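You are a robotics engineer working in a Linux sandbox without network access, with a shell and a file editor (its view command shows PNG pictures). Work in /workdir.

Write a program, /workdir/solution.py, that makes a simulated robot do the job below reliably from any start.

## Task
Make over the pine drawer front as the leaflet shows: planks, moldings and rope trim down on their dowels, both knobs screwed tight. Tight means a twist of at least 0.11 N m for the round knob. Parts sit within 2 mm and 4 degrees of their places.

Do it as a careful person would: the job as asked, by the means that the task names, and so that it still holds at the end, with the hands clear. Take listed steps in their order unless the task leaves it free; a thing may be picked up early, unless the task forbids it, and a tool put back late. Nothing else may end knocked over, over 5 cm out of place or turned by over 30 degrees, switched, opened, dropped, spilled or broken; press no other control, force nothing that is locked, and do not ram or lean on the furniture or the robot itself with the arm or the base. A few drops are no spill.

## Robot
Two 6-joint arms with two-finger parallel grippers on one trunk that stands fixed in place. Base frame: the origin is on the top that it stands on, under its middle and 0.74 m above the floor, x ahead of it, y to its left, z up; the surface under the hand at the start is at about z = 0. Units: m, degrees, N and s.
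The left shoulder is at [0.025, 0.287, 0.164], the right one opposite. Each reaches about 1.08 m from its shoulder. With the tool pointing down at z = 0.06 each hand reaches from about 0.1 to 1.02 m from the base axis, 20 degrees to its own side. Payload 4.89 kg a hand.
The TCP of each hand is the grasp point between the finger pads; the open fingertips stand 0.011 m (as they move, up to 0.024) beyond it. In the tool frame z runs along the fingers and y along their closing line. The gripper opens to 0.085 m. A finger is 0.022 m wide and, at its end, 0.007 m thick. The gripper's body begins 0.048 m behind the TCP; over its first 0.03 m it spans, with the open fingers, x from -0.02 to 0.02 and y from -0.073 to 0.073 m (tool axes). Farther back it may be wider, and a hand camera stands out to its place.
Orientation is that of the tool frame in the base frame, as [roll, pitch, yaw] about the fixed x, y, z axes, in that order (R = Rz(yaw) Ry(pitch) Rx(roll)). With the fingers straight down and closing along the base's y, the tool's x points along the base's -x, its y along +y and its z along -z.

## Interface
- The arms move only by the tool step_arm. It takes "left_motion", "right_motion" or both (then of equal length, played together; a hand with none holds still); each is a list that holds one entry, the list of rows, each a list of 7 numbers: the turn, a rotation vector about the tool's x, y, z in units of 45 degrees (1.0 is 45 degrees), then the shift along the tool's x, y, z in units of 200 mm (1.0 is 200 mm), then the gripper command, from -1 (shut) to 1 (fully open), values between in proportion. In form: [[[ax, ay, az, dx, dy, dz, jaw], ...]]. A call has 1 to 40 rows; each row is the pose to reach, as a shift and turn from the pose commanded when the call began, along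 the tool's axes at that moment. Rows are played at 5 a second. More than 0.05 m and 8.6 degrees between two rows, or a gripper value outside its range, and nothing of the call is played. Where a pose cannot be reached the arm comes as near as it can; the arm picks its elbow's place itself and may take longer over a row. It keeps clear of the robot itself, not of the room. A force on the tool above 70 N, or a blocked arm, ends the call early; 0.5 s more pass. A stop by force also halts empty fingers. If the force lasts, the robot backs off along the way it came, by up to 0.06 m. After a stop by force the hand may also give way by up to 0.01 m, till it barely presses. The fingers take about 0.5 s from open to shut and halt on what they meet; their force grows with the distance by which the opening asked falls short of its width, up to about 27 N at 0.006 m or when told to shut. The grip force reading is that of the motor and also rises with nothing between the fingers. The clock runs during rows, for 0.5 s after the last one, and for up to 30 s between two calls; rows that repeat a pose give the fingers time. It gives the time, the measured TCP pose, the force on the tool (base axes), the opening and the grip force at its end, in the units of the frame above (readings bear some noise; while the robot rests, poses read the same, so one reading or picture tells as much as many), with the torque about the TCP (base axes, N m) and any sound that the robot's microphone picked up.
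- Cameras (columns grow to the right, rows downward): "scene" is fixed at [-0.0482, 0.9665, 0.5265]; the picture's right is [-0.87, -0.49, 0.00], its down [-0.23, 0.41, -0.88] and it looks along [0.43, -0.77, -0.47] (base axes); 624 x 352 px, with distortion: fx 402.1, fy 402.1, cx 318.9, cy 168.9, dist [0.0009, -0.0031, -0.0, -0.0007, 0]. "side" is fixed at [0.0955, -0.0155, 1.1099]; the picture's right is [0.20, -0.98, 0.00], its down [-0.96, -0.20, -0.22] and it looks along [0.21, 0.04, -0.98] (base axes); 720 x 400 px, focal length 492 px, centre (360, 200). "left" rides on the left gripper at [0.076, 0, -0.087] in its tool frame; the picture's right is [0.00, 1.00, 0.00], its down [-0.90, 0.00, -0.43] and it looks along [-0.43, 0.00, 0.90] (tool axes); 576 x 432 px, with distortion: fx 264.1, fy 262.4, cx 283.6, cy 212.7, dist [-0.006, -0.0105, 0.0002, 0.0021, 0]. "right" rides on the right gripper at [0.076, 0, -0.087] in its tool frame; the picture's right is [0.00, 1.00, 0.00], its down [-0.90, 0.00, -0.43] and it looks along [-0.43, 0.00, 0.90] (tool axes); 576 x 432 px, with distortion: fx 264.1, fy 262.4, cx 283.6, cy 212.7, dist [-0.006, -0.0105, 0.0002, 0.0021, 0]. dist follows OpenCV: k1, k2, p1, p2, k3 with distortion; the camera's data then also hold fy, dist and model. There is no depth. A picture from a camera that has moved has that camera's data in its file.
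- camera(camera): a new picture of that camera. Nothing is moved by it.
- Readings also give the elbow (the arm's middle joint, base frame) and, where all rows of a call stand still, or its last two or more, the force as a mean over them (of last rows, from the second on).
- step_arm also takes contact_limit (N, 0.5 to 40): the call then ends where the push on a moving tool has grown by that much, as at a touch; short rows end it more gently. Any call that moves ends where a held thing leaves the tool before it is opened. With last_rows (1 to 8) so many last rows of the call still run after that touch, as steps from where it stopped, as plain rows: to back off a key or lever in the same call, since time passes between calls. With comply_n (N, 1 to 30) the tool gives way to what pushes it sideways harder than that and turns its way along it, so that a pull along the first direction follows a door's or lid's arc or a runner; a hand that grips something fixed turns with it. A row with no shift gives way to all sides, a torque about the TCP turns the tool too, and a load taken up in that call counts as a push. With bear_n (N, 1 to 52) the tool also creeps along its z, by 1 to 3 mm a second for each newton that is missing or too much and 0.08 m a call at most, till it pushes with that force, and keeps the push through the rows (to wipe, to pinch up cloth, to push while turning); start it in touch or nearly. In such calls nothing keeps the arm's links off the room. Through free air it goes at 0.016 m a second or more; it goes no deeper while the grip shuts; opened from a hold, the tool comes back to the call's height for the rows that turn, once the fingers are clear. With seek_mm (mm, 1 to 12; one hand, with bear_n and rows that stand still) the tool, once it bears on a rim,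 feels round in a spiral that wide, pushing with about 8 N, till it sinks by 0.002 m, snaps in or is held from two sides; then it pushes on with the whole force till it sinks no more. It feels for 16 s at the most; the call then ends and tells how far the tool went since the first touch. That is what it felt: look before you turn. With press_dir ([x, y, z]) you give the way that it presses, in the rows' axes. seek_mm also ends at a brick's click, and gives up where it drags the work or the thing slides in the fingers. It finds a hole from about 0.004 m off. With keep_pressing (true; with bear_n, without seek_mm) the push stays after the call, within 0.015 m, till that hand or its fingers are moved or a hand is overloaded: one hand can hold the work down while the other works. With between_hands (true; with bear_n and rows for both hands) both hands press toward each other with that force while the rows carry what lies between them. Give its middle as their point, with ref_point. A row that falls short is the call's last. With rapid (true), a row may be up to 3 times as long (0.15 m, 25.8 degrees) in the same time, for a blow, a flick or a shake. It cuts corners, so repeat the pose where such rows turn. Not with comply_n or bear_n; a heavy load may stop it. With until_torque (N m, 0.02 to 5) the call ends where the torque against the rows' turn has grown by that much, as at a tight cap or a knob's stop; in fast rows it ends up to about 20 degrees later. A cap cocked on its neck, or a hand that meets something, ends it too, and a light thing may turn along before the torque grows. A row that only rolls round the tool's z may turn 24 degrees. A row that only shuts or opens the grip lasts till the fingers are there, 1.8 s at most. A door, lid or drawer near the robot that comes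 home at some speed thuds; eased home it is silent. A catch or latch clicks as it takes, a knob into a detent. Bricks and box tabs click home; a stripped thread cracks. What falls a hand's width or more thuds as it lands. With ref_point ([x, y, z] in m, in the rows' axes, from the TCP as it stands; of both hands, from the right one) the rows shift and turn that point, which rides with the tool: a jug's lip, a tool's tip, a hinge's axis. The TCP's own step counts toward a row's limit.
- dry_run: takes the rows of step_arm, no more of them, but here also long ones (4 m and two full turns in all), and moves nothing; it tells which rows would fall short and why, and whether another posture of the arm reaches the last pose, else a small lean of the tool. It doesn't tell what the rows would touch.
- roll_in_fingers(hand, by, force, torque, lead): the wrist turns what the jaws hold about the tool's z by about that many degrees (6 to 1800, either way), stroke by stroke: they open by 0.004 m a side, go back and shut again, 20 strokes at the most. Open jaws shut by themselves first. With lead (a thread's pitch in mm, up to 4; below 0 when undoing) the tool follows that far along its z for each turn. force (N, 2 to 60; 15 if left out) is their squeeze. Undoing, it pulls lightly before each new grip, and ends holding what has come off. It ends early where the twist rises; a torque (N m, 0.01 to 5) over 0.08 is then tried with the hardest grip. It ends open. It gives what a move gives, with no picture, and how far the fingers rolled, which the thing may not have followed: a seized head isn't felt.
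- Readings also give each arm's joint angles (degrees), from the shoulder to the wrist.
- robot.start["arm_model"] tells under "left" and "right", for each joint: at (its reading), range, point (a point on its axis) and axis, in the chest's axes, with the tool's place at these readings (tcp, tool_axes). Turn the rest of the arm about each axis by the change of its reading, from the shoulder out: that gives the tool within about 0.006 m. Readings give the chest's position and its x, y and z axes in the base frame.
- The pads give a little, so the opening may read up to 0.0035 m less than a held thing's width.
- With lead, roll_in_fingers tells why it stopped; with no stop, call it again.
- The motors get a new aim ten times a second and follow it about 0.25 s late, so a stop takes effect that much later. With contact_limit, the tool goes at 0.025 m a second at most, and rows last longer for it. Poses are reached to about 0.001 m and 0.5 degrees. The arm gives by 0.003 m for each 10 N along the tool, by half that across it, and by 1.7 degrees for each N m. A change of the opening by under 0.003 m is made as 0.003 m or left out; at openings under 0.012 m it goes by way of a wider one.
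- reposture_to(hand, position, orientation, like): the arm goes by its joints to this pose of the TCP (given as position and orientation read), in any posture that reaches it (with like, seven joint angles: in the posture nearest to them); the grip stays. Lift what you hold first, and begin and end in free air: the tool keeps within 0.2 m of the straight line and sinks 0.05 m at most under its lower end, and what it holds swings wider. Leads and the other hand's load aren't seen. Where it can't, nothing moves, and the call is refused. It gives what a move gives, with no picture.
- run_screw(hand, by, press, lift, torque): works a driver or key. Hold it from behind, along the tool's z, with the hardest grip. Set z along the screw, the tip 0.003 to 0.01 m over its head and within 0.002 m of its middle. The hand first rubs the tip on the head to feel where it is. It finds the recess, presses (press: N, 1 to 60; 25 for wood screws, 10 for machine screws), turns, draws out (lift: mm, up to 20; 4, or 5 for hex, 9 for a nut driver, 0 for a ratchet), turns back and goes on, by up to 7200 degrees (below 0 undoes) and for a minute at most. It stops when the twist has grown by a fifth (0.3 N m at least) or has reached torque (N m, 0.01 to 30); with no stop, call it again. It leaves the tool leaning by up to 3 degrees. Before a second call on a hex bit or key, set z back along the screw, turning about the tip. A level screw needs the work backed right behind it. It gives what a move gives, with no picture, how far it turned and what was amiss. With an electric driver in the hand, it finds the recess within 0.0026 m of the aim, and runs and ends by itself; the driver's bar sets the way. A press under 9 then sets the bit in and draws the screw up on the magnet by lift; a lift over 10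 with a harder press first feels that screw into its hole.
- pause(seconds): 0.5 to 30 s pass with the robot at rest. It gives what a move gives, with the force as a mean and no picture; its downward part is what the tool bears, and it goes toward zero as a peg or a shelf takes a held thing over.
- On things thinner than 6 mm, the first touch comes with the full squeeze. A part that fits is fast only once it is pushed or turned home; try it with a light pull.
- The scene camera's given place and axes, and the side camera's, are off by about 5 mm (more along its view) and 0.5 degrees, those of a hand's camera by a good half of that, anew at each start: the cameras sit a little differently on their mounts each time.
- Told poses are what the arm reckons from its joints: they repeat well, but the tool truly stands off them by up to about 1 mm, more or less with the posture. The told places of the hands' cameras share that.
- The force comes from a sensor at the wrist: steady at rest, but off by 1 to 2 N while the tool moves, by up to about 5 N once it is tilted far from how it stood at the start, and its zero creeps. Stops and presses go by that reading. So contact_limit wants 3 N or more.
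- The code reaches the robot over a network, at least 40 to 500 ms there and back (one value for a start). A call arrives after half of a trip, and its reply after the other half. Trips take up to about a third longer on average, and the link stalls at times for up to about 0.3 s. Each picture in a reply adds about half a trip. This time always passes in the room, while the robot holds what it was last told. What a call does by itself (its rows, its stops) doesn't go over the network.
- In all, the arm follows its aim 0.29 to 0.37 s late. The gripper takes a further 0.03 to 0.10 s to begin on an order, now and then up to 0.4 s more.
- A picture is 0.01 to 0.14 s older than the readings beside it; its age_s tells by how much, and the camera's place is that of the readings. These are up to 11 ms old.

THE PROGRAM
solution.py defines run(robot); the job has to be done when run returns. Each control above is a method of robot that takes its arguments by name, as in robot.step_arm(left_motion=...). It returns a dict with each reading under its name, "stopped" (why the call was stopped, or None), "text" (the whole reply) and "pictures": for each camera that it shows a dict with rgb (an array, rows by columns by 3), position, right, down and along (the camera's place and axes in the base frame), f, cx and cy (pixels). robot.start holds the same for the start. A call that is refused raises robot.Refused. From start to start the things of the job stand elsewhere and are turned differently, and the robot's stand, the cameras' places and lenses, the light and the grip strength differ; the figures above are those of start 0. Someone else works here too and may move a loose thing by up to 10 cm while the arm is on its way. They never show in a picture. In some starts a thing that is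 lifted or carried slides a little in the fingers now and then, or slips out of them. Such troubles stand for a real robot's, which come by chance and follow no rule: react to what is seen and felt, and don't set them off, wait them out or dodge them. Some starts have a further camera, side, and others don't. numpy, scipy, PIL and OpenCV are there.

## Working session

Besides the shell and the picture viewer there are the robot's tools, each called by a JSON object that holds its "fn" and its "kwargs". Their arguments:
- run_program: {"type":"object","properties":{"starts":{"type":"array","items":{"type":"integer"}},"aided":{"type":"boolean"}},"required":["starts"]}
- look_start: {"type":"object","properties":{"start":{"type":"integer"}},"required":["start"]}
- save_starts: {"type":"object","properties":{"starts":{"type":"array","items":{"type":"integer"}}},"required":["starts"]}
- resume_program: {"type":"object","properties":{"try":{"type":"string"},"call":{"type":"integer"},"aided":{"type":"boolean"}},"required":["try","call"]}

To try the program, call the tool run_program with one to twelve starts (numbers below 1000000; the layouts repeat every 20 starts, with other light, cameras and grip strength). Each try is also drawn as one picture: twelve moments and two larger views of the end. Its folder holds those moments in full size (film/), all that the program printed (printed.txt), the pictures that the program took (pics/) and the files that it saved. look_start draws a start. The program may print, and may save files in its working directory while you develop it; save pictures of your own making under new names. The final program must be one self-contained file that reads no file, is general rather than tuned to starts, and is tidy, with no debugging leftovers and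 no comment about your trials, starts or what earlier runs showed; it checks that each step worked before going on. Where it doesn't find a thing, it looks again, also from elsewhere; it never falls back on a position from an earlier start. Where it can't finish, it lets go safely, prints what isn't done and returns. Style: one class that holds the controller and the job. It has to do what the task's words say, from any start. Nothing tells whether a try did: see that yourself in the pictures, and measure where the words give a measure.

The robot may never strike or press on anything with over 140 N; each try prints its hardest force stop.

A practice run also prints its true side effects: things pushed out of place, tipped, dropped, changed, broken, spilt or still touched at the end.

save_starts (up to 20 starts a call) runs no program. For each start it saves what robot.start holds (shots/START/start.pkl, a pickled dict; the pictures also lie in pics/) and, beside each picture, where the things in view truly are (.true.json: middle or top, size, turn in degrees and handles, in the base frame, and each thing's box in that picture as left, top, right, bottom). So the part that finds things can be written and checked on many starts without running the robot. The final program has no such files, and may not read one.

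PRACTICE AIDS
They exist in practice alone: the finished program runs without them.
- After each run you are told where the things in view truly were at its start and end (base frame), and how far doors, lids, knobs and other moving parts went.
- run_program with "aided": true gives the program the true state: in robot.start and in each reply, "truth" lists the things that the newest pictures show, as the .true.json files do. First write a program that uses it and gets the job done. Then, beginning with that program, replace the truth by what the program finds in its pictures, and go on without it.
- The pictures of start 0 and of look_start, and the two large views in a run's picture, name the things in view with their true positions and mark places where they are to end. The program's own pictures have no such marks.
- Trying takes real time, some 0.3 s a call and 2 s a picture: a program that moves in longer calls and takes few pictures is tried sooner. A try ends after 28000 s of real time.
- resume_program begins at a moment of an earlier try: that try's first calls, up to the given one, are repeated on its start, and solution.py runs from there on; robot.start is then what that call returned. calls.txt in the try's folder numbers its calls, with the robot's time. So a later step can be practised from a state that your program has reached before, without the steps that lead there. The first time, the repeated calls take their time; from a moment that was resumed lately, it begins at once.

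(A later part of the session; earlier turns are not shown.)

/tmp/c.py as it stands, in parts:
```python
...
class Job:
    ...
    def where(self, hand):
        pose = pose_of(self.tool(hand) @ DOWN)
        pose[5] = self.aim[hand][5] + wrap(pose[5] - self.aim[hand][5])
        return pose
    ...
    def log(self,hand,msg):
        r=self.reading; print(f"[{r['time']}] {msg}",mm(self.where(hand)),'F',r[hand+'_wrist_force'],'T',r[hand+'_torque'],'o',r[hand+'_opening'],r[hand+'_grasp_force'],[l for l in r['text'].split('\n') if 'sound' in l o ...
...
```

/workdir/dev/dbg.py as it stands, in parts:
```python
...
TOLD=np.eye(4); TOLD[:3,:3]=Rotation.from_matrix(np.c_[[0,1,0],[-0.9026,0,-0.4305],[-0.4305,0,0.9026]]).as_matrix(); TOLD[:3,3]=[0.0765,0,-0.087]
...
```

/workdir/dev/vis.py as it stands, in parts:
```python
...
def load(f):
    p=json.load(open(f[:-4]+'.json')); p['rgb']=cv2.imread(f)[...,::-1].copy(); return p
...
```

View /workdir/pics/m1.png

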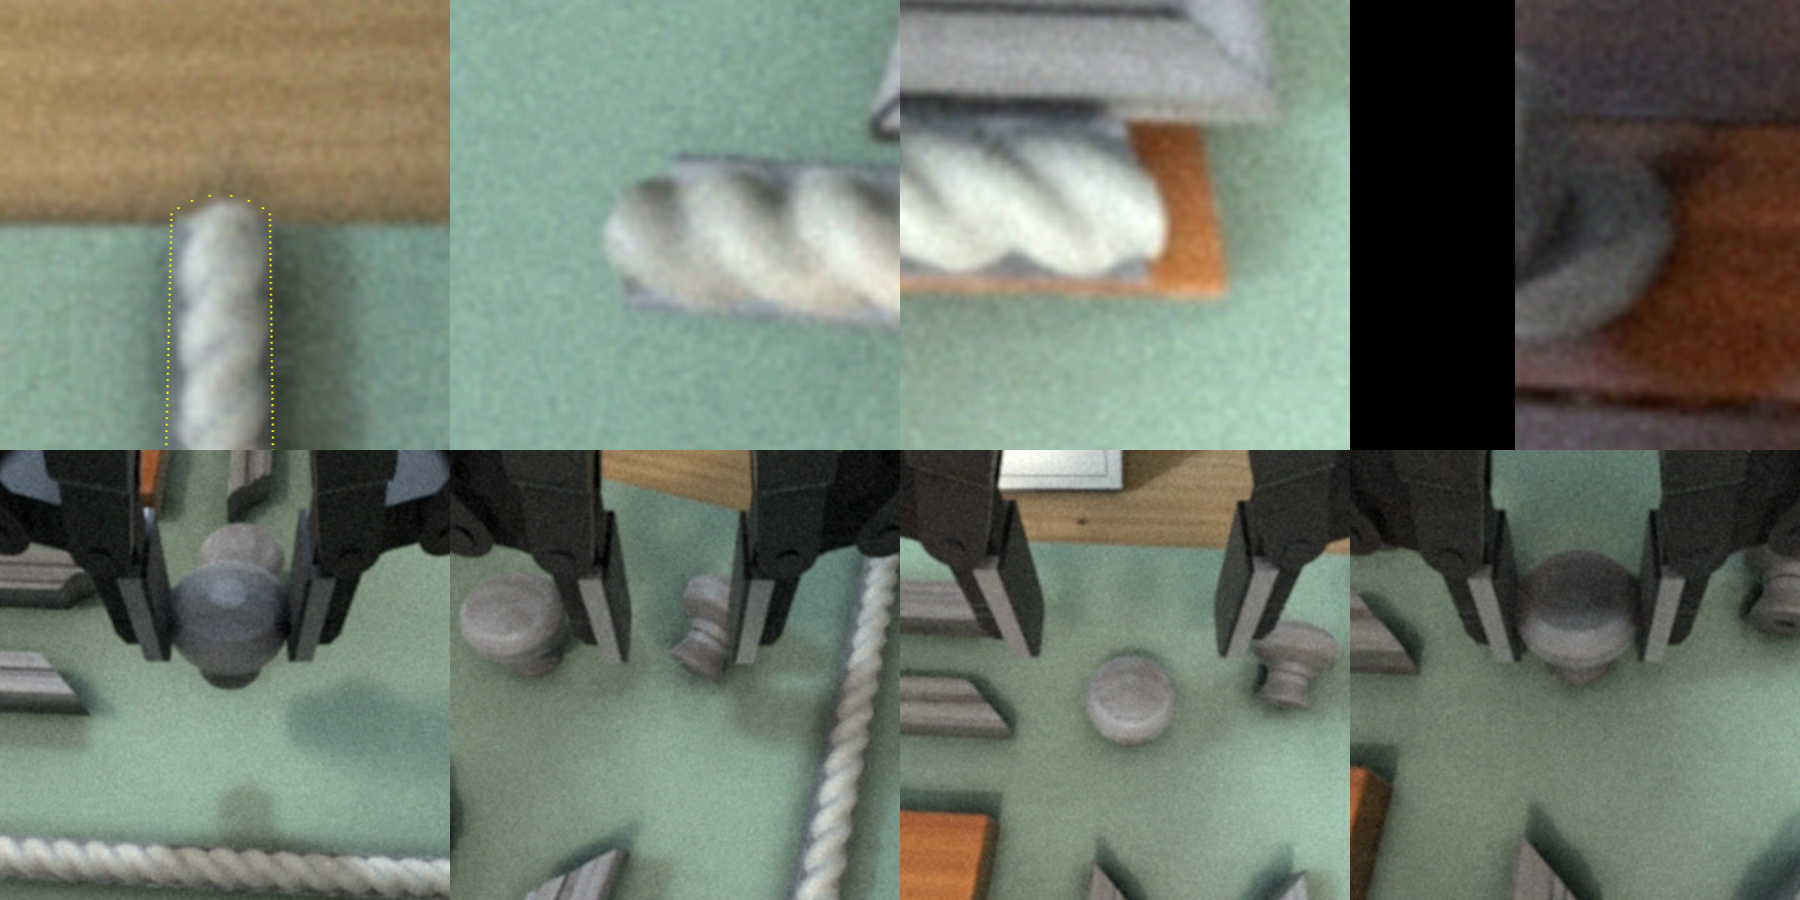

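```bash
cd /workdir/dev; cat > a_vision.py <<'E'
"""Makes over the pine drawer front: planks, moldings, rope trim and knobs.

The hands' cameras chart the work board and measure each part by its outline. A part is set over
its pins, lowered by touch and pressed home; a knob is stood on its stud and screwed to a torque.
Whenever a check fails, the part is laid aside, the board is charted anew and the step is repeated.

A pose is [x, y, z, roll, pitch, yaw] in metres and degrees. A thing has its origin in the middle
of its underside and x along its length. A hand with no roll, pitch or yaw points straight down,
with its camera toward the robot.
"""
import math
from types import SimpleNamespace

import cv2
import numpy as np
from scipy.spatial.transform import Rotation

# ---------------------------------------------------------------- the kit

BOARD_TOP = 0.009
DOWEL = ((0.003, 0.0), (0.003, 0.0055), (0.0018, 0.008))   # (radius, height) of foot, shoulder and tip
STUD = ((0.003, 0.012), (0.003, 0.0192), (0.0023, 0.020))   # the part that stands above the planks
MOLDING = [(-0.011, 0), (-0.011, 0.014), (-0.009, 0.0162), (-0.006, 0.017), (0.006, 0.0157),
           (0.011, 0.0135), (0.011, 0)]
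ROPE = [(-0.007, 0), (-0.007, 0.011), (-0.003, 0.0152), (0, 0.016), (0.003, 0.0152), (0.007, 0.011), (0.007, 0)]
KNOB_HEAD = [(0.0115, 0.0215), (0.018, 0.0235), (0.018, 0.0285), (0.013, 0.033), (0.004, 0.035)]
KNOB_FOOT = [(0.011, 0), (0.011, 0.002), (0.0075, 0.008)]
KNOB_NECK = [(0.0075, 0.008), (0.0085, 0.0215)]


def prism(length, profile, mitred=False):
    """Corners of a bar with this (y, z) profile; a mitred bar has its long edge on the -y side."""
    edge = min(y for y, _ in profile)
    return np.array([(side * (length / 2 - mitred * (y - edge)), y, z) for y, z in profile for side in (-1, 1)])


def block(length, width, height):
    return prism(length, [(side * width / 2, z) for side in (-1, 1) for z in (0, height)])


def ring(radius, height, count=24):
    angle = np.linspace(0, 2 * np.pi, count, endpoint=False)
    return np.c_[radius * np.cos(angle), radius * np.sin(angle), np.full(count, height)]


def turned(profile):
    return np.vstack([ring(radius, height) for radius, height in profile])


def kind_of(bodies, tint, grip=0.0, entry=0.0, mitred=False):
    """A kind of thing, made of convex bodies.

    grip is how far above its underside the fingertips take it; entry is how high above its seat it
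    may stop, still held, once the pins are in its holes (a finger meets the neighbouring part).
    """
    length, width, height = np.ptp(np.vstack(bodies), axis=0)
    return SimpleNamespace(bodies=bodies, length=length, width=width, height=height, tint=tint, grip=grip,
                           entry=entry, mitred=mitred)


KINDS = {
    'front': kind_of([block(0.3396, 0.1656, 0.0177)], 'pine'),
    'dark plank': kind_of([block(0.295, 0.0343, 0.012)], 'plank', 0.003, 0.0035),
    'drilled plank': kind_of([block(0.295, 0.0343, 0.012)], 'plank', 0.005, 0.010),
    'long molding': kind_of([prism(0.339, MOLDING, True)], 'grey', 0.009, 0.0056, True),
    'short molding': kind_of([prism(0.149, MOLDING, True)], 'grey', 0.009, 0.0056, True),
    'rope trim': kind_of([prism(0.340, ROPE)], 'grey', 0.012, 0.006),
    'knob': kind_of([turned(KNOB_HEAD), turned(KNOB_NECK), turned(KNOB_FOOT)], 'grey', 0.020),
}
FACE = 0.018   # height of the drawer front's face


def place_of(name, x, y, yaw, outward, pin=DOWEL, span=0.0, z=FACE):
    """A place on the drawer front, with the way away from its neighbours and its pins at +-span."""
    return SimpleNamespace(name=name, pose=np.array([x, y, z, 0, 0, yaw]), outward=np.array([*outward, 0]),
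                           pin=pin, span=span)


PLACES = [   # in the leaflet's order
    place_of('dark plank', 0, 0.0433, 0, (0, 1), span=0.115),
    place_of('dark plank', 0, -0.0273, 0, (0, -1), span=0.115),
    place_of('drilled plank', 0, 0.008, 0, (0, 1), STUD, span=0.085),
    place_of('long molding', 0, 0.072, 180, (0, 1), span=0.100),
    place_of('long molding', 0, -0.056, 0, (0, -1), span=0.100),
    place_of('short molding', -0.159, 0.008, -90, (-1, 0), span=0.035),
    place_of('short molding', 0.159, 0.008, 90, (1, 0), span=0.035),
    place_of('rope trim', 0, -0.0756, 0, (0, -1), span=0.060),
    place_of('knob', -0.085, 0.008, 0, (0, 0), STUD, z=FACE + 0.012),
    place_of('knob', 0.085, 0.008, 0, (0, 0), STUD, z=FACE + 0.012),
]

# Kinds that look alike on the chart, with their footprint; the first of two bears a mark.
FAMILIES = [
    (('drilled plank', 'dark plank'), 0.295, 0.034),
    (('rope trim', 'long molding'), 0.325, 0.018),
    (('short molding',), 0.127, 0.022),
    (('knob',), 0.028, 0.028),
]

# Colours, as (log red - log blue, log green - the mean of both); glare draws them toward grey.
TINTS = {
    'board': [(-0.08, 0.14), (0.05, 0.135)],
    'table': [(0.46, 0.07), (0.3, 0.065)],
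    'pine': [(0.95, 0.055), (0.75, 0.01)],
    'plank': [(0.04, -0.04), (0.25, -0.075), (0.5, -0.1), (0.85, -0.06)],
    'grey': [(0.0, 0.008), (0.0, 0.04)],
}


# ---------------------------------------------------------------- geometry

def matrix(pose):
    frame = np.eye(4)
    frame[:3, :3] = Rotation.from_euler('xyz', pose[3:], degrees=True).as_matrix()
    frame[:3, 3] = pose[:3]
    return frame


def pose_of(frame):
    return np.r_[frame[:3, 3], Rotation.from_matrix(frame[:3, :3]).as_euler('xyz', degrees=True)]


def carry(frame, points):
    return np.asarray(points, float) @ frame[:3, :3].T + frame[:3, 3]


def wrap(angle, period=360.0):
    return (angle + period / 2) % period - period / 2


def shifted(pose, x=0.0, y=0.0, z=0.0, roll=0.0, pitch=0.0, yaw=0.0):
    """The pose moved along its level axes, and turned."""
    cos, sin = math.cos(math.radians(pose[5])), math.sin(math.radians(pose[5]))
    return np.add(pose, [x * cos - y * sin, x * sin + y * cos, z, roll, pitch, yaw])


def gap(pose, length, width, points):
    """Distance, seen from above, from a rectangle to points; negative inside it."""
    cos, sin = math.cos(math.radians(pose[5])), math.sin(math.radians(pose[5]))
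    local = (np.asarray(points)[..., :2] - pose[:2]) @ np.array([[cos, -sin], [sin, cos]])
    beyond = np.abs(local) - [length / 2, width / 2]
    return np.linalg.norm(np.maximum(beyond, 0), axis=-1) + np.minimum(beyond.max(-1), 0)


def pins_of(place):
    """Feet and shapes of a place's pins, in the drawer front's frame."""
    feet = [shifted(place.pose, x)[:2] for x in sorted({-place.span, place.span})]
    return [(np.r_[foot, FACE], place.pin) for foot in feet]


def fingertip(opening):
    """How far the fingertips stand beyond the TCP; the fingers swing on an arc."""
    return math.sqrt(0.05715 ** 2 - (opening / 2 - 0.0062) ** 2) - 0.03305


def gripper_blocks(opening):
    """Convex pieces, in the tool frame, that hide what lies behind them from the hand's camera."""
    tip, half = fingertip(opening), opening / 2
    pieces = [[(x, y, z) for x in (-0.019, 0.019) for y in (-0.04, 0.04) for z in (-0.075, -0.05)]]
    for side in (-1, 1):
        pad = [(half, tip), (half + 0.013, tip), (half + 0.018, tip - 0.04), (half, tip - 0.04)]
        links = [(half + 0.004, tip - 0.036), (half + 0.034, tip - 0.038), (0.072, -0.075), (0.01, -0.075)]
        pieces.append([(x, side * y, z) for x in (-0.012, 0.012) for y, z in pad])
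        pieces.append([(x, side * y, z) for x in (-0.016, 0.016) for y, z in links])
    return [np.array(piece) for piece in pieces]


# ---------------------------------------------------------------- pictures

def camera_frame(picture):
    frame = np.eye(4)
    frame[:3, :3] = Rotation.from_matrix(np.c_[picture['right'], picture['down'], picture['along']]).as_matrix()
    frame[:3, 3] = picture['position']
    return frame


def balanced(rgb):
    """The picture with its colour cast taken out, going by the green work board."""
    image = rgb.astype(np.float32)
    red, green, blue = np.log(cv2.blur(image, (5, 5))[::3, ::3] + 2).transpose(2, 0, 1)
    board = (green - (red + blue) / 2 > 0.085) & (green - red > 0.06) & (green > math.log(30))
    if board.sum() > 300:
        image *= np.exp([np.median((green - red)[board]) - 0.18, 0, np.median((green - blue)[board]) - 0.11],
                        dtype=np.float32)
    return image


def make_view(picture, hand, tool, mount, opening):
    """A picture of a hand's camera, placed by the hand's pose and the camera's mount."""
    view = SimpleNamespace(image=balanced(picture['rgb']), hand=hand, tool=tool, camera=tool @ mount,
                           fx=picture['f'], fy=picture.get('fy', picture['f']), cx=picture['cx'], cy=picture['cy'],
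                           dist=np.asarray(picture.get('dist', np.zeros(5)), float))
    view.gripper = cover(view, [carry(tool, piece) for piece in gripper_blocks(opening)], 4)
    return view


def project(view, points):
    """Pixels of points in the base frame."""
    local = (np.asarray(points, float) - view.camera[:3, 3]) @ view.camera[:3, :3]
    depth = np.maximum(local[..., 2], 0.004)
    x, y = local[..., 0] / depth, local[..., 1] / depth
    k1, k2, p1, p2, k3 = view.dist
    r = np.minimum(x * x + y * y, 2.5)
    gain = 1 + r * (k1 + r * (k2 + r * k3))
    near = r < 2.5
    return np.stack([view.fx * (x * gain + near * (2 * p1 * x * y + p2 * (r + 2 * x * x))) + view.cx,
                     view.fy * (y * gain + near * (2 * p2 * x * y + p1 * (r + 2 * y * y))) + view.cy], -1)


def sample(image, pixels, method=cv2.INTER_LINEAR):
    pixels = np.asarray(pixels, np.float32)
    return cv2.remap(image, pixels[..., 0], pixels[..., 1], method, borderMode=cv2.BORDER_REPLICATE)


def greenness(image):
    """Positive on the work board, about zero on grey and negative on wood."""
    return image[..., 1] - 0.7 * image[..., 0] - 0.3 * image[..., 2]


def cover(view, pieces, margin=0):
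    """Mask of the pixels that these convex pieces cover."""
    mask = np.zeros(view.image.shape[:2], np.uint8)
    for piece in pieces:
        hull = cv2.convexHull(np.clip(project(view, piece), -8000, 8000).round().astype(np.int32))
        cv2.fillConvexPoly(mask, hull, 1)
    return cv2.dilate(mask, cv2.getStructuringElement(cv2.MORPH_ELLIPSE, (2 * margin + 1,) * 2)) > 0


def in_sight(hidden, pixels, border=3):
    height, width = hidden.shape
    col, row = np.moveaxis(np.round(pixels).astype(int), -1, 0)
    inside = (col >= border) & (col < width - border) & (row >= border) & (row < height - border)
    return inside & ~hidden[np.clip(row, 0, height - 1), np.clip(col, 0, width - 1)]


# ---------------------------------------------------------------- measuring a pose

def outline(view, corners, frame):
    """Points on the outline of a convex body (its own frame), their pixels, outward normals and runs."""
    pixels = project(view, carry(frame, corners))
    first = cv2.convexHull(pixels.astype(np.float32), returnPoints=False)[:, 0]
    runs = corners[np.roll(first, -1)] - corners[first]
    lengths = np.minimum(np.linalg.norm(pixels[np.roll(first, -1)] - pixels[first], axis=1), 1500)
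    lengths[np.linalg.norm(runs, axis=1) < 0.05] *= 2   # short sides are few, so they are sampled densely
    marks = np.interp(np.arange(1.5, lengths.sum(), 3), np.r_[0, np.cumsum(lengths)], np.arange(len(first) + 1))
    side = np.minimum(marks.astype(int), len(first) - 1)
    points = corners[first[side]] + (marks - side)[:, None] * runs[side]
    runs = runs[side] / (np.linalg.norm(runs[side], axis=1, keepdims=True) + 1e-12)
    at = project(view, carry(frame, points))
    along = project(view, carry(frame, points + 1e-4 * runs)) - at
    along /= np.linalg.norm(along, axis=1, keepdims=True) + 1e-12
    return points, at, np.c_[along[:, 1], -along[:, 0]], runs


def find_edges(view, at, normals, reach):
    """Along each normal: the offset of the best edge (pixels), its strength, and whether the board lies beyond."""
    steps = np.arange(-reach - 3, reach + 3.01, 0.5)
    tangents = np.c_[-normals[:, 1], normals[:, 0]]
    lines = at[:, None] + steps[None, :, None] * normals[:, None]
    colours = np.mean([sample(view.image, lines + s * tangents[:, None]) for s in (-1.5, -0.5, 0.5, 1.5)], 0)
    colours = cv2.GaussianBlur(colours, (5, 1), 1.0)
    on_board = (greenness(colours) / (colours[..., 1] + 5))[:, steps > 0].max(1) > 0.085
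    change = colours[:, 6:-2] - colours[:, 2:-6]
    level = colours[:, 4:-4, 1] + 25
    any_edge = np.sqrt(greenness(change) ** 2 + (0.3 * change.mean(2)) ** 2
                       + (0.3 * (change[..., 0] - change[..., 2])) ** 2)
    slope = np.where(on_board[:, None], greenness(change), any_edge)
    steps = steps[4:-4]
    best = np.argmax(slope * np.exp(-0.5 * (steps / (1.2 * reach)) ** 2), 1)
    inner = np.clip(best, 1, len(steps) - 2)
    rows = np.arange(len(at))
    before, peak, after = slope[rows, inner - 1], slope[rows, inner], slope[rows, inner + 1]
    fine = np.clip(0.5 * (after - before) / np.maximum(2 * peak - before - after, 1e-6), -1, 1)
    return steps[inner] + 0.5 * fine, np.where(best == inner, peak / level[rows, inner], 0), on_board


def find_pin(view, frame, shape, reach):
    """Pixel of the tip of a dowel or stud expected at this frame, and how well it matches (0 to 1)."""
    circles = [project(view, carry(frame, ring(radius, height))) for radius, height in shape]
    low, high = np.floor(np.vstack(circles).min(0)) - 3, np.ceil(np.vstack(circles).max(0)) + 3
    width, height = (high - low + 1).astype(int)
    zoom = 5
    labels = np.zeros((height * zoom, width * zoom), np.uint8)
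    for label, points in enumerate((np.vstack(circles[:2]), np.vstack(circles[1:]), circles[2]), 1):
        hull = cv2.convexHull(np.round(((points - low + 0.5) * zoom - 0.5) * 16).astype(np.int32))
        cv2.fillConvexPoly(labels, hull, label, cv2.LINE_8, 4)
    ys, xs = np.mgrid[:height * zoom, :width * zoom].astype(np.float32) / zoom
    shades = [(labels == label) * ramp for label in range(4)
              for ramp in (np.float32(1), xs - width / 2, ys - height / 2)[:1 if label == 3 else 3]]
    shades = [cv2.resize(cv2.GaussianBlur(shade, (0, 0), 0.6 * zoom), (width, height), interpolation=cv2.INTER_AREA)
              for shade in shades]
    near = cv2.dilate(cv2.resize(labels, (width, height), interpolation=cv2.INTER_NEAREST),
                      cv2.getStructuringElement(cv2.MORPH_ELLIPSE, (5, 5))) > 0
    pixels = np.argwhere(near)[:, ::-1] + low
    with_pin = np.linalg.qr(np.array([shade[near] for shade in shades], float).T)[0]
    without = np.linalg.qr(np.c_[np.ones(len(pixels)), pixels - pixels.mean(0)])[0]
    shift = np.zeros(2)
    for span, step in ((reach, 1.0), (0.75, 0.25), (0.2, 0.1)):
        grid = np.arange(-span, span + 1e-6, step)
        shifts = np.stack(np.meshgrid(grid, grid), -1).reshape(-1, 2) + shift
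        seen = sample(view.image, pixels[None] + shifts[:, None], cv2.INTER_CUBIC).astype(float).transpose(0, 2, 1)
        total = (seen ** 2).sum((1, 2))
        left_over = [total - ((seen @ basis) ** 2).sum((1, 2)) for basis in (with_pin, without)]
        match = 1 - left_over[0] / (left_over[1] + 1)
        shift = shifts[np.argmax(match)]
    return project(view, carry(frame, [0, 0, shape[2][1]])) + shift, match.max()


def observe(view, frame, bodies, pins, hiders, reach):
    """Measures the outline of convex bodies, and the pins that ride on the same frame.

    Each row holds a point of the frame, the pixel where it was seen, the direction in which that
    pixel counts, a weight (0: not found) and what it is: a side (0), an end (-1, 1) or a pin (2).
    With pins, the bodies are the drawer front's, and only upper edges against the board count.
    """
    hidden = view.gripper | cover(view, hiders, 3)
    rows = [np.zeros((0, 9))]
    for index, corners in enumerate(bodies):
        points, at, normals, runs = outline(view, corners, frame)
        keep = in_sight(hidden, at)
        if keep.any() and len(bodies) > 1:
            others = [carry(frame, body) for other, body in enumerate(bodies) if other != index]
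            keep &= in_sight(cover(view, others, 1), at + 2 * normals)
        if pins:
            keep &= points[:, 2] > corners[:, 2].min() + 0.7 * np.ptp(corners[:, 2])
        if keep.any():
            offset, strength, on_board = find_edges(view, at[keep], normals[keep], reach)
            weight = np.where(strength > 0.018, np.minimum(strength / 0.05, 1), 0)
            end = np.sign(points[keep, 0]) * (np.abs(runs[keep, 0]) < 0.9)
            found = np.c_[points[keep], at[keep] + offset[:, None] * normals[keep], normals[keep], weight, end]
            rows.append(found[on_board] if pins else found)
    for foot, shape in pins if reach <= 4 else ():
        pin = frame @ matrix(np.r_[foot, 0, 0, 0])
        around = project(view, carry(pin, np.vstack([ring(0.004, height, 6) for _, height in shape])))
        if in_sight(hidden, around, 4).all() and in_sight(cover(view, [carry(frame, b) for b in bodies[1:]
                                                                     if b[:, 2].max() > FACE + shape[0][1] + 0.002]),
                                                          around).all():
            pixel, match = find_pin(view, pin, shape, reach)
            rows += [np.r_[foot + [0, 0, shape[2][1]], pixel, way, 12 * (match > 0.75), 2][None] for way in np.eye(2)]
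    return np.vstack(rows)


def misses(view, frame, rows):
    return ((project(view, carry(frame, rows[:, :3])) - rows[:, 3:5]) * rows[:, 5:7]).sum(1)


def robust_solve(residuals, start, spread, weights, scales):
    """Least squares that sheds outliers; spread is how far each value may stray from zero (0: fixed)."""
    values = np.array(start, float)
    free = np.flatnonzero(spread)
    unit = np.asarray(spread, float)[free]
    for scale in scales:
        error = residuals(values)
        slopes = np.array([(residuals(values + np.eye(len(values))[k] * u * 1e-3) - error) / 1e-3
                           for k, u in zip(free, unit)]).T
        weight = weights / (1 + (error / scale) ** 2) ** 2
        normal = slopes.T @ (slopes * weight[:, None]) + np.eye(len(free))
        values[free] -= unit * np.linalg.solve(normal, slopes.T @ (error * weight) + values[free] / unit)
    doubt = np.zeros(len(values))
    doubt[free] = unit * np.sqrt(np.diag(np.linalg.inv(normal)))
    return values, doubt


def fit_pose(views, guess, bodies, spread, reaches=(12, 6, 3, 2), pins=(), hiders=()):
    """Refines a pose so that the thing's outline and pins fall where the pictures show them.

    Gives the pose, its change from the guess and its doubt (both along the guess's level axes), the
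    share of the outline that fits, that share at the worse end, and how many pins fit.
    """
    change = np.zeros(6)
    for reach in reaches:
        seen = [(view, observe(view, matrix(shifted(guess, *change)), bodies, pins, hiders, reach)) for view in views]
        weights, labels = np.vstack([rows for _, rows in seen])[:, 7:].T
        if np.count_nonzero(weights) < 10:
            return SimpleNamespace(pose=np.array(guess), change=np.zeros(6), doubt=np.array(spread), share=0.0,
                                   ends=0.0, pins=0, seen=seen)

        def residuals(values):
            frame = matrix(shifted(guess, *values))
            return np.concatenate([misses(view, frame, rows) for view, rows in seen])
        change, doubt = robust_solve(residuals, change, spread, weights, [2 * reach, reach, reach / 2, reach / 2])
    close = (np.abs(residuals(change)) < 1.2) & (weights > 0)

    def share(among):
        return close[among].sum() / max(among.sum(), 1)
    return SimpleNamespace(pose=shifted(guess, *change), change=change, doubt=doubt, share=share(labels != 2),
                           ends=min(share(labels == -1), share(labels == 1)),
                           pins=int(close[labels == 2].reshape(-1, 2).all(1).sum()), seen=seen)


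ALL_PINS = [pin for place in PLACES if place.span for pin in pins_of(place)]


def fit_bare_front(view, guess):
    """Pose of the bare drawer front in one picture, whichever way round it lies."""
    fits = [fit_pose([view], shifted(guess, yaw=turn), KINDS['front'].bodies, (0.01, 0.01, 0.006, 0.5, 0.5, 3),
                     (16, 8, 4, 2), ALL_PINS) for turn in (0, 180)]
    return max(fits, key=lambda fit: fit.pins)


def fit_mount(fits, told):
    """How a hand's camera sits on its mount, from several views of the bare drawer front.

    Gives the mount, the drawer front's pose, and the share of what was seen that fits in the worst view.
    """
    seen = [fit.seen[0] for fit in fits]
    front = np.r_[fits[0].pose[:2], BOARD_TOP, 0, 0, fits[0].pose[5]]

    def residuals(values):
        for view, _ in seen:
            view.camera = view.tool @ told @ matrix(values[:6])
        return [misses(view, matrix(shifted(front, *values[6:])), rows) for view, rows in seen]
    spread = [0.003, 0.003, 0.006, 0.3, 0.3, 0.3, 0.02, 0.02, 0.001, 0.1, 0.1, 5]
    weights = 0.05 * np.concatenate([rows[:, 7] for _, rows in seen])
    values, _ = robust_solve(lambda trial: np.concatenate(residuals(trial)), np.zeros(12), spread, weights,
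                             [30, 15, 8, 4, 2, 1.5, 1.5, 1.5])
    worst = min(np.sum(np.abs(error) < 1.2) / max(len(error), 1) for error in residuals(values))
    return told @ matrix(values[:6]), shifted(front, *values[6:8], yaw=values[11]), worst


# ---------------------------------------------------------------- the chart of the work board

CELL = 0.002
GRID = np.stack(np.meshgrid(np.arange(0.04, 0.72, CELL), np.arange(-0.60, 0.72, CELL), indexing='ij'), -1)


def colours_at(views, points):
    """Colours of a sheet of points, each taken from the pictures that see it most squarely from above."""
    total, weights = np.zeros(points.shape), np.zeros(points.shape[:2])
    for view in views:
        pixels = project(view, points)
        rays = view.camera[:3, 3] - points
        weight = in_sight(view.gripper, pixels) * (rays[..., 2] / np.linalg.norm(rays, axis=-1)) ** 40
        total += weight[..., None] * sample(cv2.GaussianBlur(view.image, (0, 0), 0.6), pixels)
        weights += weight
    return total / np.maximum(weights, 1e-30)[..., None]


def chart(views, heights):
    """For each tint, how likely each cell of the grid shows it at these heights."""
    colours = colours_at(views, np.dstack([GRID, np.broadcast_to(heights, GRID.shape[:2])]))
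    red, green, blue = np.moveaxis(np.log(colours + 3), -1, 0)
    misfit = {tint: np.min([((red - blue - warm) / 0.13) ** 2 + ((green - (red + blue) / 2 - lush) / 0.022) ** 2
                            for warm, lush in samples], 0) for tint, samples in TINTS.items()}
    least = np.min(list(misfit.values()), 0)
    odds = {tint: np.exp((least - value) / 2) for tint, value in misfit.items()}
    scale = (colours[..., 1] > 0) / sum(odds.values())
    return {tint: (value * scale).astype(np.float32) for tint, value in odds.items()}


def find_board(views):
    """Pose, length and width of the work board, or None."""
    green = cv2.morphologyEx((chart(views, BOARD_TOP)['board'] > 0.7).astype(np.uint8), cv2.MORPH_OPEN, np.ones((7, 7)))
    if green.sum() < 5000:
        return None
    (x, y), (length, width), yaw = cv2.minAreaRect(GRID[green > 0].astype(np.float32))
    return np.array([x, y, BOARD_TOP, 0, 0, yaw]), length, width


def best_footprint(inside, outside, length, width):
    """Score and level pose of the rectangle that has most of inside under it and least of outside round it."""
    half = int((math.hypot(length, width) / 2 + 0.02) / CELL)
    offsets = np.stack(np.mgrid[-half:half + 1, -half:half + 1], -1) * CELL
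    best = (-1.0, None)
    for yaw in np.arange(0, 180 if length > width else 1, 0.6 / length):
        pose = np.array([0, 0, BOARD_TOP, 0, 0, yaw])
        distance = gap(pose, length, width, offsets)
        band = (distance > 0.004) & (distance < 0.012)
        ends = band & (gap(pose, 1.0, width, offsets) < 0)
        kernels = [(distance < 0) / np.sum(distance < 0), 0.6 * band / band.sum() + 0.3 * ends / ends.sum()]
        under, around = [cv2.filter2D(layer, -1, kernel.astype(np.float32), borderType=cv2.BORDER_CONSTANT)
                         for layer, kernel in zip((inside, outside), kernels)]
        cell = np.unravel_index(np.argmax(under - around), under.shape)
        if under[cell] - around[cell] > best[0]:
            best = (under[cell] - around[cell], pose + np.r_[GRID[cell], 0, 0, 0, 0])
    return best


def is_marked(views, pose, name):
    """Whether a bar shows the mark of this kind: the drilled plank's two holes or the rope's twist."""
    along, across = np.arange(-0.13, 0.13, 0.001), np.arange(-0.003, 0.0031, 0.001)
    sheet = np.dstack([*np.meshgrid(along, across), np.full((len(across), len(along)), KINDS[name].height - 0.001)])
    shade = np.log(colours_at(views, carry(matrix(pose), sheet)).sum(2) + 10)
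    ripple = cv2.GaussianBlur(shade, (0, 0), 1.2) - cv2.blur(shade, (25, 1))
    if name == 'rope trim':
        return np.median(np.abs(ripple)) / 0.025
    return min(np.abs(ripple[:, np.abs(along - x) < 0.008]).max() for x in (-0.085, 0.085)) / 0.15
E
cat > t14.py <<'E'
from a_vision import *
import pickle,time,sys
from dbg import TOLD
for n in (20,21,22,23,25,27,28,29,35,36):
    S=pickle.load(open(f'../runs/007_start{n}/shots.pkl','rb'))
    V=[make_view(s['pic'],s['hand'],matrix(np.r_[s['read'][s['hand']+'_position'],s['read'][s['hand']+'_orientation']]),TOLD,0.085) for s in S if s['tag']=='survey']
    T={(t['name'],tuple(t['centre'])):t for s in S if s['tag']=='survey' for t in s['truth']}.values()
    def err(p,names):
        t=min([t for t in T if t['name'].endswith(names)],key=lambda t:np.linalg.norm(p[:2]-t['centre'][:2]))
        return '%s(%.0f,%.0f,%.0f)'%(t['name'][:5],*((p[:2]-t['centre'][:2])*1e3),wrap(p[5]-t['yaw'],180))
    t0=time.time(); b=find_board(V); out=[str(np.round([*b[0][[0,1,5]],b[1],b[2]],3))]
    c=chart(V,0.027)['pine']; sc,p=best_footprint(c,c,0.34,0.166); out.append('%.2f'%sc+err(p,'pine drawer front'))
    free=np.ones(GRID.shape[:2],np.float32)
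    for (names,L,W),cnt in zip(FAMILIES,(3,3,2,2)):
        k=KINDS[names[-1]]; c=chart(V,BOARD_TOP+0.75*k.height)[k.tint]
        for i in range(cnt+1):
            sc,p=best_footprint(c*free,c*free,L,W)
            if i==cnt: out.append('next %.2f |'%sc); break
            out.append('%.2f'%sc+err(p,names)+('m%.1f'%is_marked(V,p,names[0]) if len(names)>1 else ''))
            free*=gap(p,k.length,k.width,GRID)>0.002
    print(n,'%.0fs'%(time.time()-t0),*out)
E
python t14.py
```

```text
20 15s [0.364 0.076 1.259 0.352 0.906] 0.96pine (0,1,1) 0.96dark (2,0,1)m0.3 0.96drill(1,1,1)m7.6 0.95dark (-2,2,-1)m0.2 next 0.57 | 0.82long (-1,3,-1)m0.5 0.81long (-1,0,-1)m1.7 0.74rope (-1,-1,1)m1.1 next 0.57 | 0.80short(-2,1,-1) 0.80short(0,1,-1) next 0.67 | 0.79round(-1,-2,89) 0.78round(1,0,89) next 0.75 |
21 15s [ 0.36   0.076 87.101  0.901  0.353] 0.96pine (-1,-1,-1) 0.95dark (-1,-2,-0)m0.3 0.94dark (0,-2,-0)m0.3 0.88drill(-1,-1,-0)m7.1 next 0.54 | 0.89long (-1,0,-0)m1.5 0.88long (-1,0,-0)m0.9 0.69rope (0,-1,0)m1.0 next 0.56 | 0.82short(3,0,-2) 0.80short(-6,0,-2) next 0.65 | 0.85round(-2,1,-87) 0.82round(-1,-1,-87) next 0.68 |
22 15s [ 0.385  0.075 89.64   0.896  0.351] 0.96pine (-3,-1,-1) 0.99dark (-1,-6,0)m0.2 0.97drill(-1,-5,0)m8.1 0.96dark (-1,-4,0)m0.3 next 0.58 | 0.87long (-2,0,0)m1.0 0.85long (-2,0,-1)m0.5 0.71rope (-3,3,0)m1.4 next 0.59 | 0.82short(-5,2,0) 0.80short(-5,3,0) next 0.65 | 0.86round(-4,2,-90) 0.82round(-4,4,-90) next 0.74 |
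23 16s [ 0.375  0.018 88.898  0.902  0.351] 0.98pine (0,-2,-1) 0.93dark (2,-1,-0)m0.1 0.91dark (2,-1,-0)m0.2 0.90drill(3,0,-0)m3.9 next 0.52 | 0.89long (0,0,-0)m1.0 0.85long (-3,-3,0)m0.6 0.82rope (-61,-266,1)m0.2 next 0.65 | 0.83short(-2,-3,1) 0.82short(-1,-2,1) next 0.71 | 0.90round(-2,-2,20) 0.87round(-2,-2,-89) next 0.77 |
25 16s [0.368 0.073 1.364 0.353 0.901] 0.95pine (0,-2,1) 0.94dark (-1,-2,1)m0.3 0.91drill(1,-1,1)m8.3 0.84dark (-1,-1,-1)m0.1 next 0.52 | 0.85long (0,-2,-1)m1.7 0.84long (0,-1,1)m1.0 0.65rope (-9,1,1)m1.5 next 0.63 | 0.81short(-6,1,4) 0.79short(-6,0,-1) next 0.71 | 0.82round(-1,2,89) 0.79round(-1,-2,89) next 0.67 |
27 16s [0.333 0.073 0.464 0.35  0.901] 0.96pine (-2,-2,2) 0.97dark (-7,-2,0)m0.2 0.96dark (-7,-2,0)m0.2 0.93drill(-7,-3,0)m9.5 next 0.52 | 0.90long (-3,-3,1)m0.9 0.88long (-3,-2,0)m0.8 0.71rope (-1,-5,0)m1.1 next 0.56 | 0.83short(1,-1,0) 0.81short(-1,-2,0) next 0.63 | 0.88round(0,-2,-90) 0.82round(-1,-2,69) next 0.75 |
28 17s [ 0.388  0.073 90.     0.898  0.352] 0.97pine (4,-2,0) 0.93dark (5,0,0)m0.2 0.87drill(5,-1,0)m7.9 0.85dark (4,-2,-0)m0.3 next 0.55 | 0.88long (1,-2,-1)m1.0 0.88long (2,0,-1)m0.4 0.70rope (1,-3,0)m1.3 next 0.58 | 0.82short(1,1,0) 0.82short(1,-2,0) next 0.68 | 0.87round(0,-2,-90) 0.85round(0,0,-90) next 0.75 |
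29 16s [ 0.358  0.069 89.662  0.901  0.351] 0.96pine (1,0,1) 0.95dark (-1,-3,-0)m0.2 0.95dark (0,-1,1)m0.2 0.93drill(-2,-2,1)m6.1 next 0.54 | 0.90long (0,2,1)m1.1 0.89long (0,-2,1)m0.6 0.75rope (2,-1,1)m1.1 next 0.56 | 0.84short(1,1,1) 0.83short(2,0,1) next 0.64 | 0.88round(1,-1,-89) 0.84round(2,-1,-89) next 0.79 |
35 16s [ 0.38   0.072 88.531  0.901  0.355] 0.96pine (-1,1,-1) 0.93dark (2,0,-0)m0.5 0.90dark (2,-2,-0)m0.4 0.78drill(3,-1,-0)m7.3 next 0.55 | 0.83long (1,2,-2)m0.6 0.83long (0,0,-2)m0.9 0.70rope (-6,1,0)m0.9 next 0.62 | 0.81short(-5,2,-1) 0.80short(-4,3,1) next 0.65 | 0.88round(-5,1,-89) 0.80round(-4,3,-89) next 0.74 |
36 16s [ 0.34   0.023 89.516  0.905  0.352] 0.98pine (-1,-1,0) 0.96drill(-1,-2,0)m6.6 0.95dark (0,2,0)m0.2 0.89dark (-1,1,0)m0.1 next 0.52 | 0.85long (-1,2,-1)m0.7 0.83long (-1,2,0)m1.3 0.78rope (-36,-272,0)m0.3 next 0.64 | 0.77short(-4,-1,0) 0.77short(-2,0,0) next 0.64 | 0.80round(-1,-2,-90) 0.79round(-1,0,-90) next 0.65 |
```

```bash
cd /workdir/dev; python - <<'E'
s=open('a_vision.py').read()
i=s.index('def find_board(views)')
s=s[:i]+'''def find_board(views):
    """The work board's rectangle, with a mask of the big things round it (leaflet, walls), or None."""
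    tints = chart(views, BOARD_TOP)
    green = cv2.morphologyEx((tints['board'] > 0.7).astype(np.uint8), cv2.MORPH_OPEN, np.ones((7, 7)))
    if green.sum() < 5000:
        return None
    (x, y), (length, width), yaw = cv2.minAreaRect(GRID[green > 0].astype(np.float32))
    pose = np.array([x, y, BOARD_TOP, 0, 0, yaw])
    beyond = gap(pose, length, width, GRID)
    other = ((tints['table'] + tints['pine'] < 0.5) & (beyond > 0.008)).astype(np.uint8)
    _, labels, stats, _ = cv2.connectedComponentsWithStats(cv2.morphologyEx(other, cv2.MORPH_OPEN, np.ones((3, 3))))
    big = (stats[:, cv2.CC_STAT_AREA] * CELL ** 2 > 0.016)[labels] & (labels > 0)
    return SimpleNamespace(pose=pose, length=length, width=width,
                           foreign=cv2.dilate(big.astype(np.uint8), np.ones((5, 5))).astype(bool) | (beyond > 0.16))


def find_footprints(layer, length, width, count):
    """Level poses of up to count rectangles that have much of the layer under them and little round them."""
    half = int((math.hypot(length, width) / 2 + 0.02) / CELL)
    offsets = np.stack(np.mgrid[-half:half + 1, -half:half + 1], -1) * CELL
    scores, yaws = np.zeros(layer.shape), np.zeros(layer.shape)
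    for yaw in np.arange(0, 180 if length > width else 1, 0.5 / length):
        pose = np.array([0, 0, 0, 0, 0, yaw])
        distance = gap(pose, length, width, offsets)
        band = (distance > 0.004) & (distance < 0.012)
        ends = band & (gap(pose, 1.0, width, offsets) < 0)
        kernel = (distance < 0) / np.sum(distance < 0) - 0.5 * band / band.sum() - 0.25 * ends / ends.sum()
        score = cv2.filter2D(layer.astype(np.float32), -1, kernel.astype(np.float32), borderType=cv2.BORDER_CONSTANT)
        yaws[score > scores] = yaw
        scores = np.maximum(scores, score)
    poses = []
    while len(poses) < count and scores.max() > 0.45:
        cell = np.unravel_index(np.argmax(scores), scores.shape)
        poses.append(np.r_[GRID[cell], BOARD_TOP, 0, 0, yaws[cell]])
        SCORES.append(scores[cell])
        scores[gap(poses[-1], 1.5 * length, 1.7 * width, GRID) < 0] = 0
    return poses


SCORES = []


def mark_of(views, pose, name):
    """How clearly a bar shows the mark of this kind, the drilled plank's holes or the rope's twist (1: just so)."""
    along, across = np.arange(-0.13, 0.13, 0.001), np.arange(-0.004, 0.0041, 0.001)
    sheet = np.dstack([*np.meshgrid(along, across), np.full((len(across), len(along)), KINDS[name].height - 0.001)])
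    shade = np.log(colours_at(views, carry(matrix(pose), sheet)).sum(2) + 10)
    ripple = cv2.GaussianBlur(shade, (0, 0), 1.0) - cv2.blur(shade, (25, 1))
    if name == 'rope trim':
        waves = np.abs(cv2.blur((ripple * np.exp(2j * np.pi * along / TWIST)).view(float).reshape(*ripple.shape, 2), (49, 1)))
        return np.median(np.linalg.norm(waves, axis=2), 1).max() / 0.012
    return min(np.abs(ripple[:, np.abs(along - x) < 0.01]).max() for x in (-0.085, 0.085)) / 0.2
'''
s=s.replace("KNOB_HEAD = [","TWIST = 0.012   # distance between the rope's strands\nKNOB_HEAD = [")
open('a_vision.py','w').write(s)
s=open('t14.py').read()
s=s[:s.index("    t0=time.time()")]+'''    t0=time.time(); b=find_board(V); out=[]
    c=chart(V,0.027)['pine']; p=find_footprints(c,0.34,0.166,1)[0]; out.append('%.2f'%SCORES[-1]+err(p,'pine drawer front'))
    free=~b.foreign; ims.append(np.dstack([b.foreign*255,c*255,chart(V,0.02)['grey']*255])[::-1,::-1].astype(np.uint8))
    for (names,L,W),cnt in zip(FAMILIES,(3,3,2,2)):
        k=KINDS[names[-1]]; c=chart(V,BOARD_TOP+0.75*k.height)[k.tint]; SCORES.clear()
        P=find_footprints(c*free,L,W,cnt+1)
        for p,sc in zip(P[:cnt],SCORES):
            out.append('%.2f'%sc+err(p,names)[:5]+('m%.1f'%mark_of(V,p,names[0]) if len(names)>1 else ''))
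            free=free*(gap(p,k.length,k.width,GRID)>0.002)
            if 'rope' in err(p,names):
                al=np.arange(-0.13,0.13,0.001); sh=colours_at(V,carry(matrix(p),np.c_[al,0*al,0*al+0.015][None]))[0].sum(1); F=np.abs(np.fft.rfft(sh-sh.mean(),4096)); F[:200]=0; out.append('P%.1f'%(4096/F.argmax()))
        out.append('next %.2f |'%(SCORES[cnt] if len(P)>cnt else 0))
    print(n,'%.0fs'%(time.time()-t0),*out)
from dbg import sheet
sheet(ims[:6],3,sc=0.7)
'''
open('t14.py','w').write(s.replace("for n in","ims=[]\nfor n in",1))
E
python t14.py
```

```text
20 6s 0.97pine (0,1,0) 0.97dark m0.2 0.97drillm5.5 0.94dark m0.1 next 0.00 | 0.83long m0.3 0.82long m0.4 0.75rope m1.3 P10.8 next 0.00 | 0.82short 0.82short next 0.46 | 0.80round 0.79round next 0.51 |
21 6s 0.97pine (-1,-1,-0) 0.94dark m0.2 0.93dark m0.2 0.88drillm6.1 next 0.00 | 0.89long m0.5 0.88long m0.4 0.71rope m1.6 P10.9 next 0.47 | 0.83short 0.82short next 0.00 | 0.86round 0.83round next 0.51 |
22 6s 0.96pine (-3,-1,-0) 0.99dark m0.2 0.97drillm6.0 0.96dark m0.2 next 0.00 | 0.88long m0.4 0.86long m0.2 0.73rope m2.7 P10.8 next 0.46 | 0.83short 0.82short next 0.46 | 0.87round 0.84round next 0.52 |
23 6s 0.98pine (0,-2,-1) 0.92dark m0.2 0.91dark m0.2 0.90drillm3.4 next 0.00 | 0.89long m0.2 0.86long m0.3 0.65rope m1.4 P10.6 next 0.51 | 0.84short 0.84short next 0.46 | 0.91round 0.88round next 0.46 |
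25 6s 0.95pine (0,-2,0) 0.95dark m0.2 0.92drillm6.5 0.86dark m0.1 next 0.00 | 0.86long m0.4 0.85long m0.3 0.67rope m2.5 P10.8 next 0.45 | 0.83short 0.81short next 0.45 | 0.83round 0.80round next 0.51 |
27 5s 0.96pine (-2,-2,1) 0.97dark m0.2 0.96dark m0.2 0.93drillm6.8 next 0.00 | 0.90long m0.4 0.89long m0.2 0.72rope m1.4 P10.8 next 0.46 | 0.84short 0.83short next 0.46 | 0.89round 0.83round next 0.53 |
28 5s 0.96pine (4,-2,-0) 0.93dark m0.2 0.87drillm6.2 0.85dark m0.2 next 0.00 | 0.89long m0.2 0.89long m0.1 0.71rope m1.9 P10.8 next 0.47 | 0.84short 0.83short next 0.46 | 0.88round 0.86round next 0.49 |
29 5s 0.96pine (1,0,1) 0.95dark m0.2 0.95dark m0.2 0.93drillm5.2 next 0.00 | 0.89long m0.2 0.89long m0.2 0.76rope m1.6 P10.8 next 0.47 | 0.85short 0.84short next 0.48 | 0.89round 0.86round next 0.53 |
35 6s 0.96pine (-1,1,-1) 0.92dark m0.4 0.89dark m0.4 0.77drillm6.3 next 0.00 | 0.84long m0.5 0.84long m0.3 0.71rope m1.5 P10.9 next 0.46 | 0.83short 0.82short next 0.45 | 0.89round 0.81round next 0.53 |
36 5s 0.98pine (-1,-1,-0) 0.96drillm4.5 0.95dark m0.2 0.89dark m0.1 next 0.00 | 0.87long m0.3 0.84long m0.3 0.65rope m3.2 P10.8 next 0.00 | 0.80short 0.78short next 0.00 | 0.82round 0.80round next 0.46 |
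```

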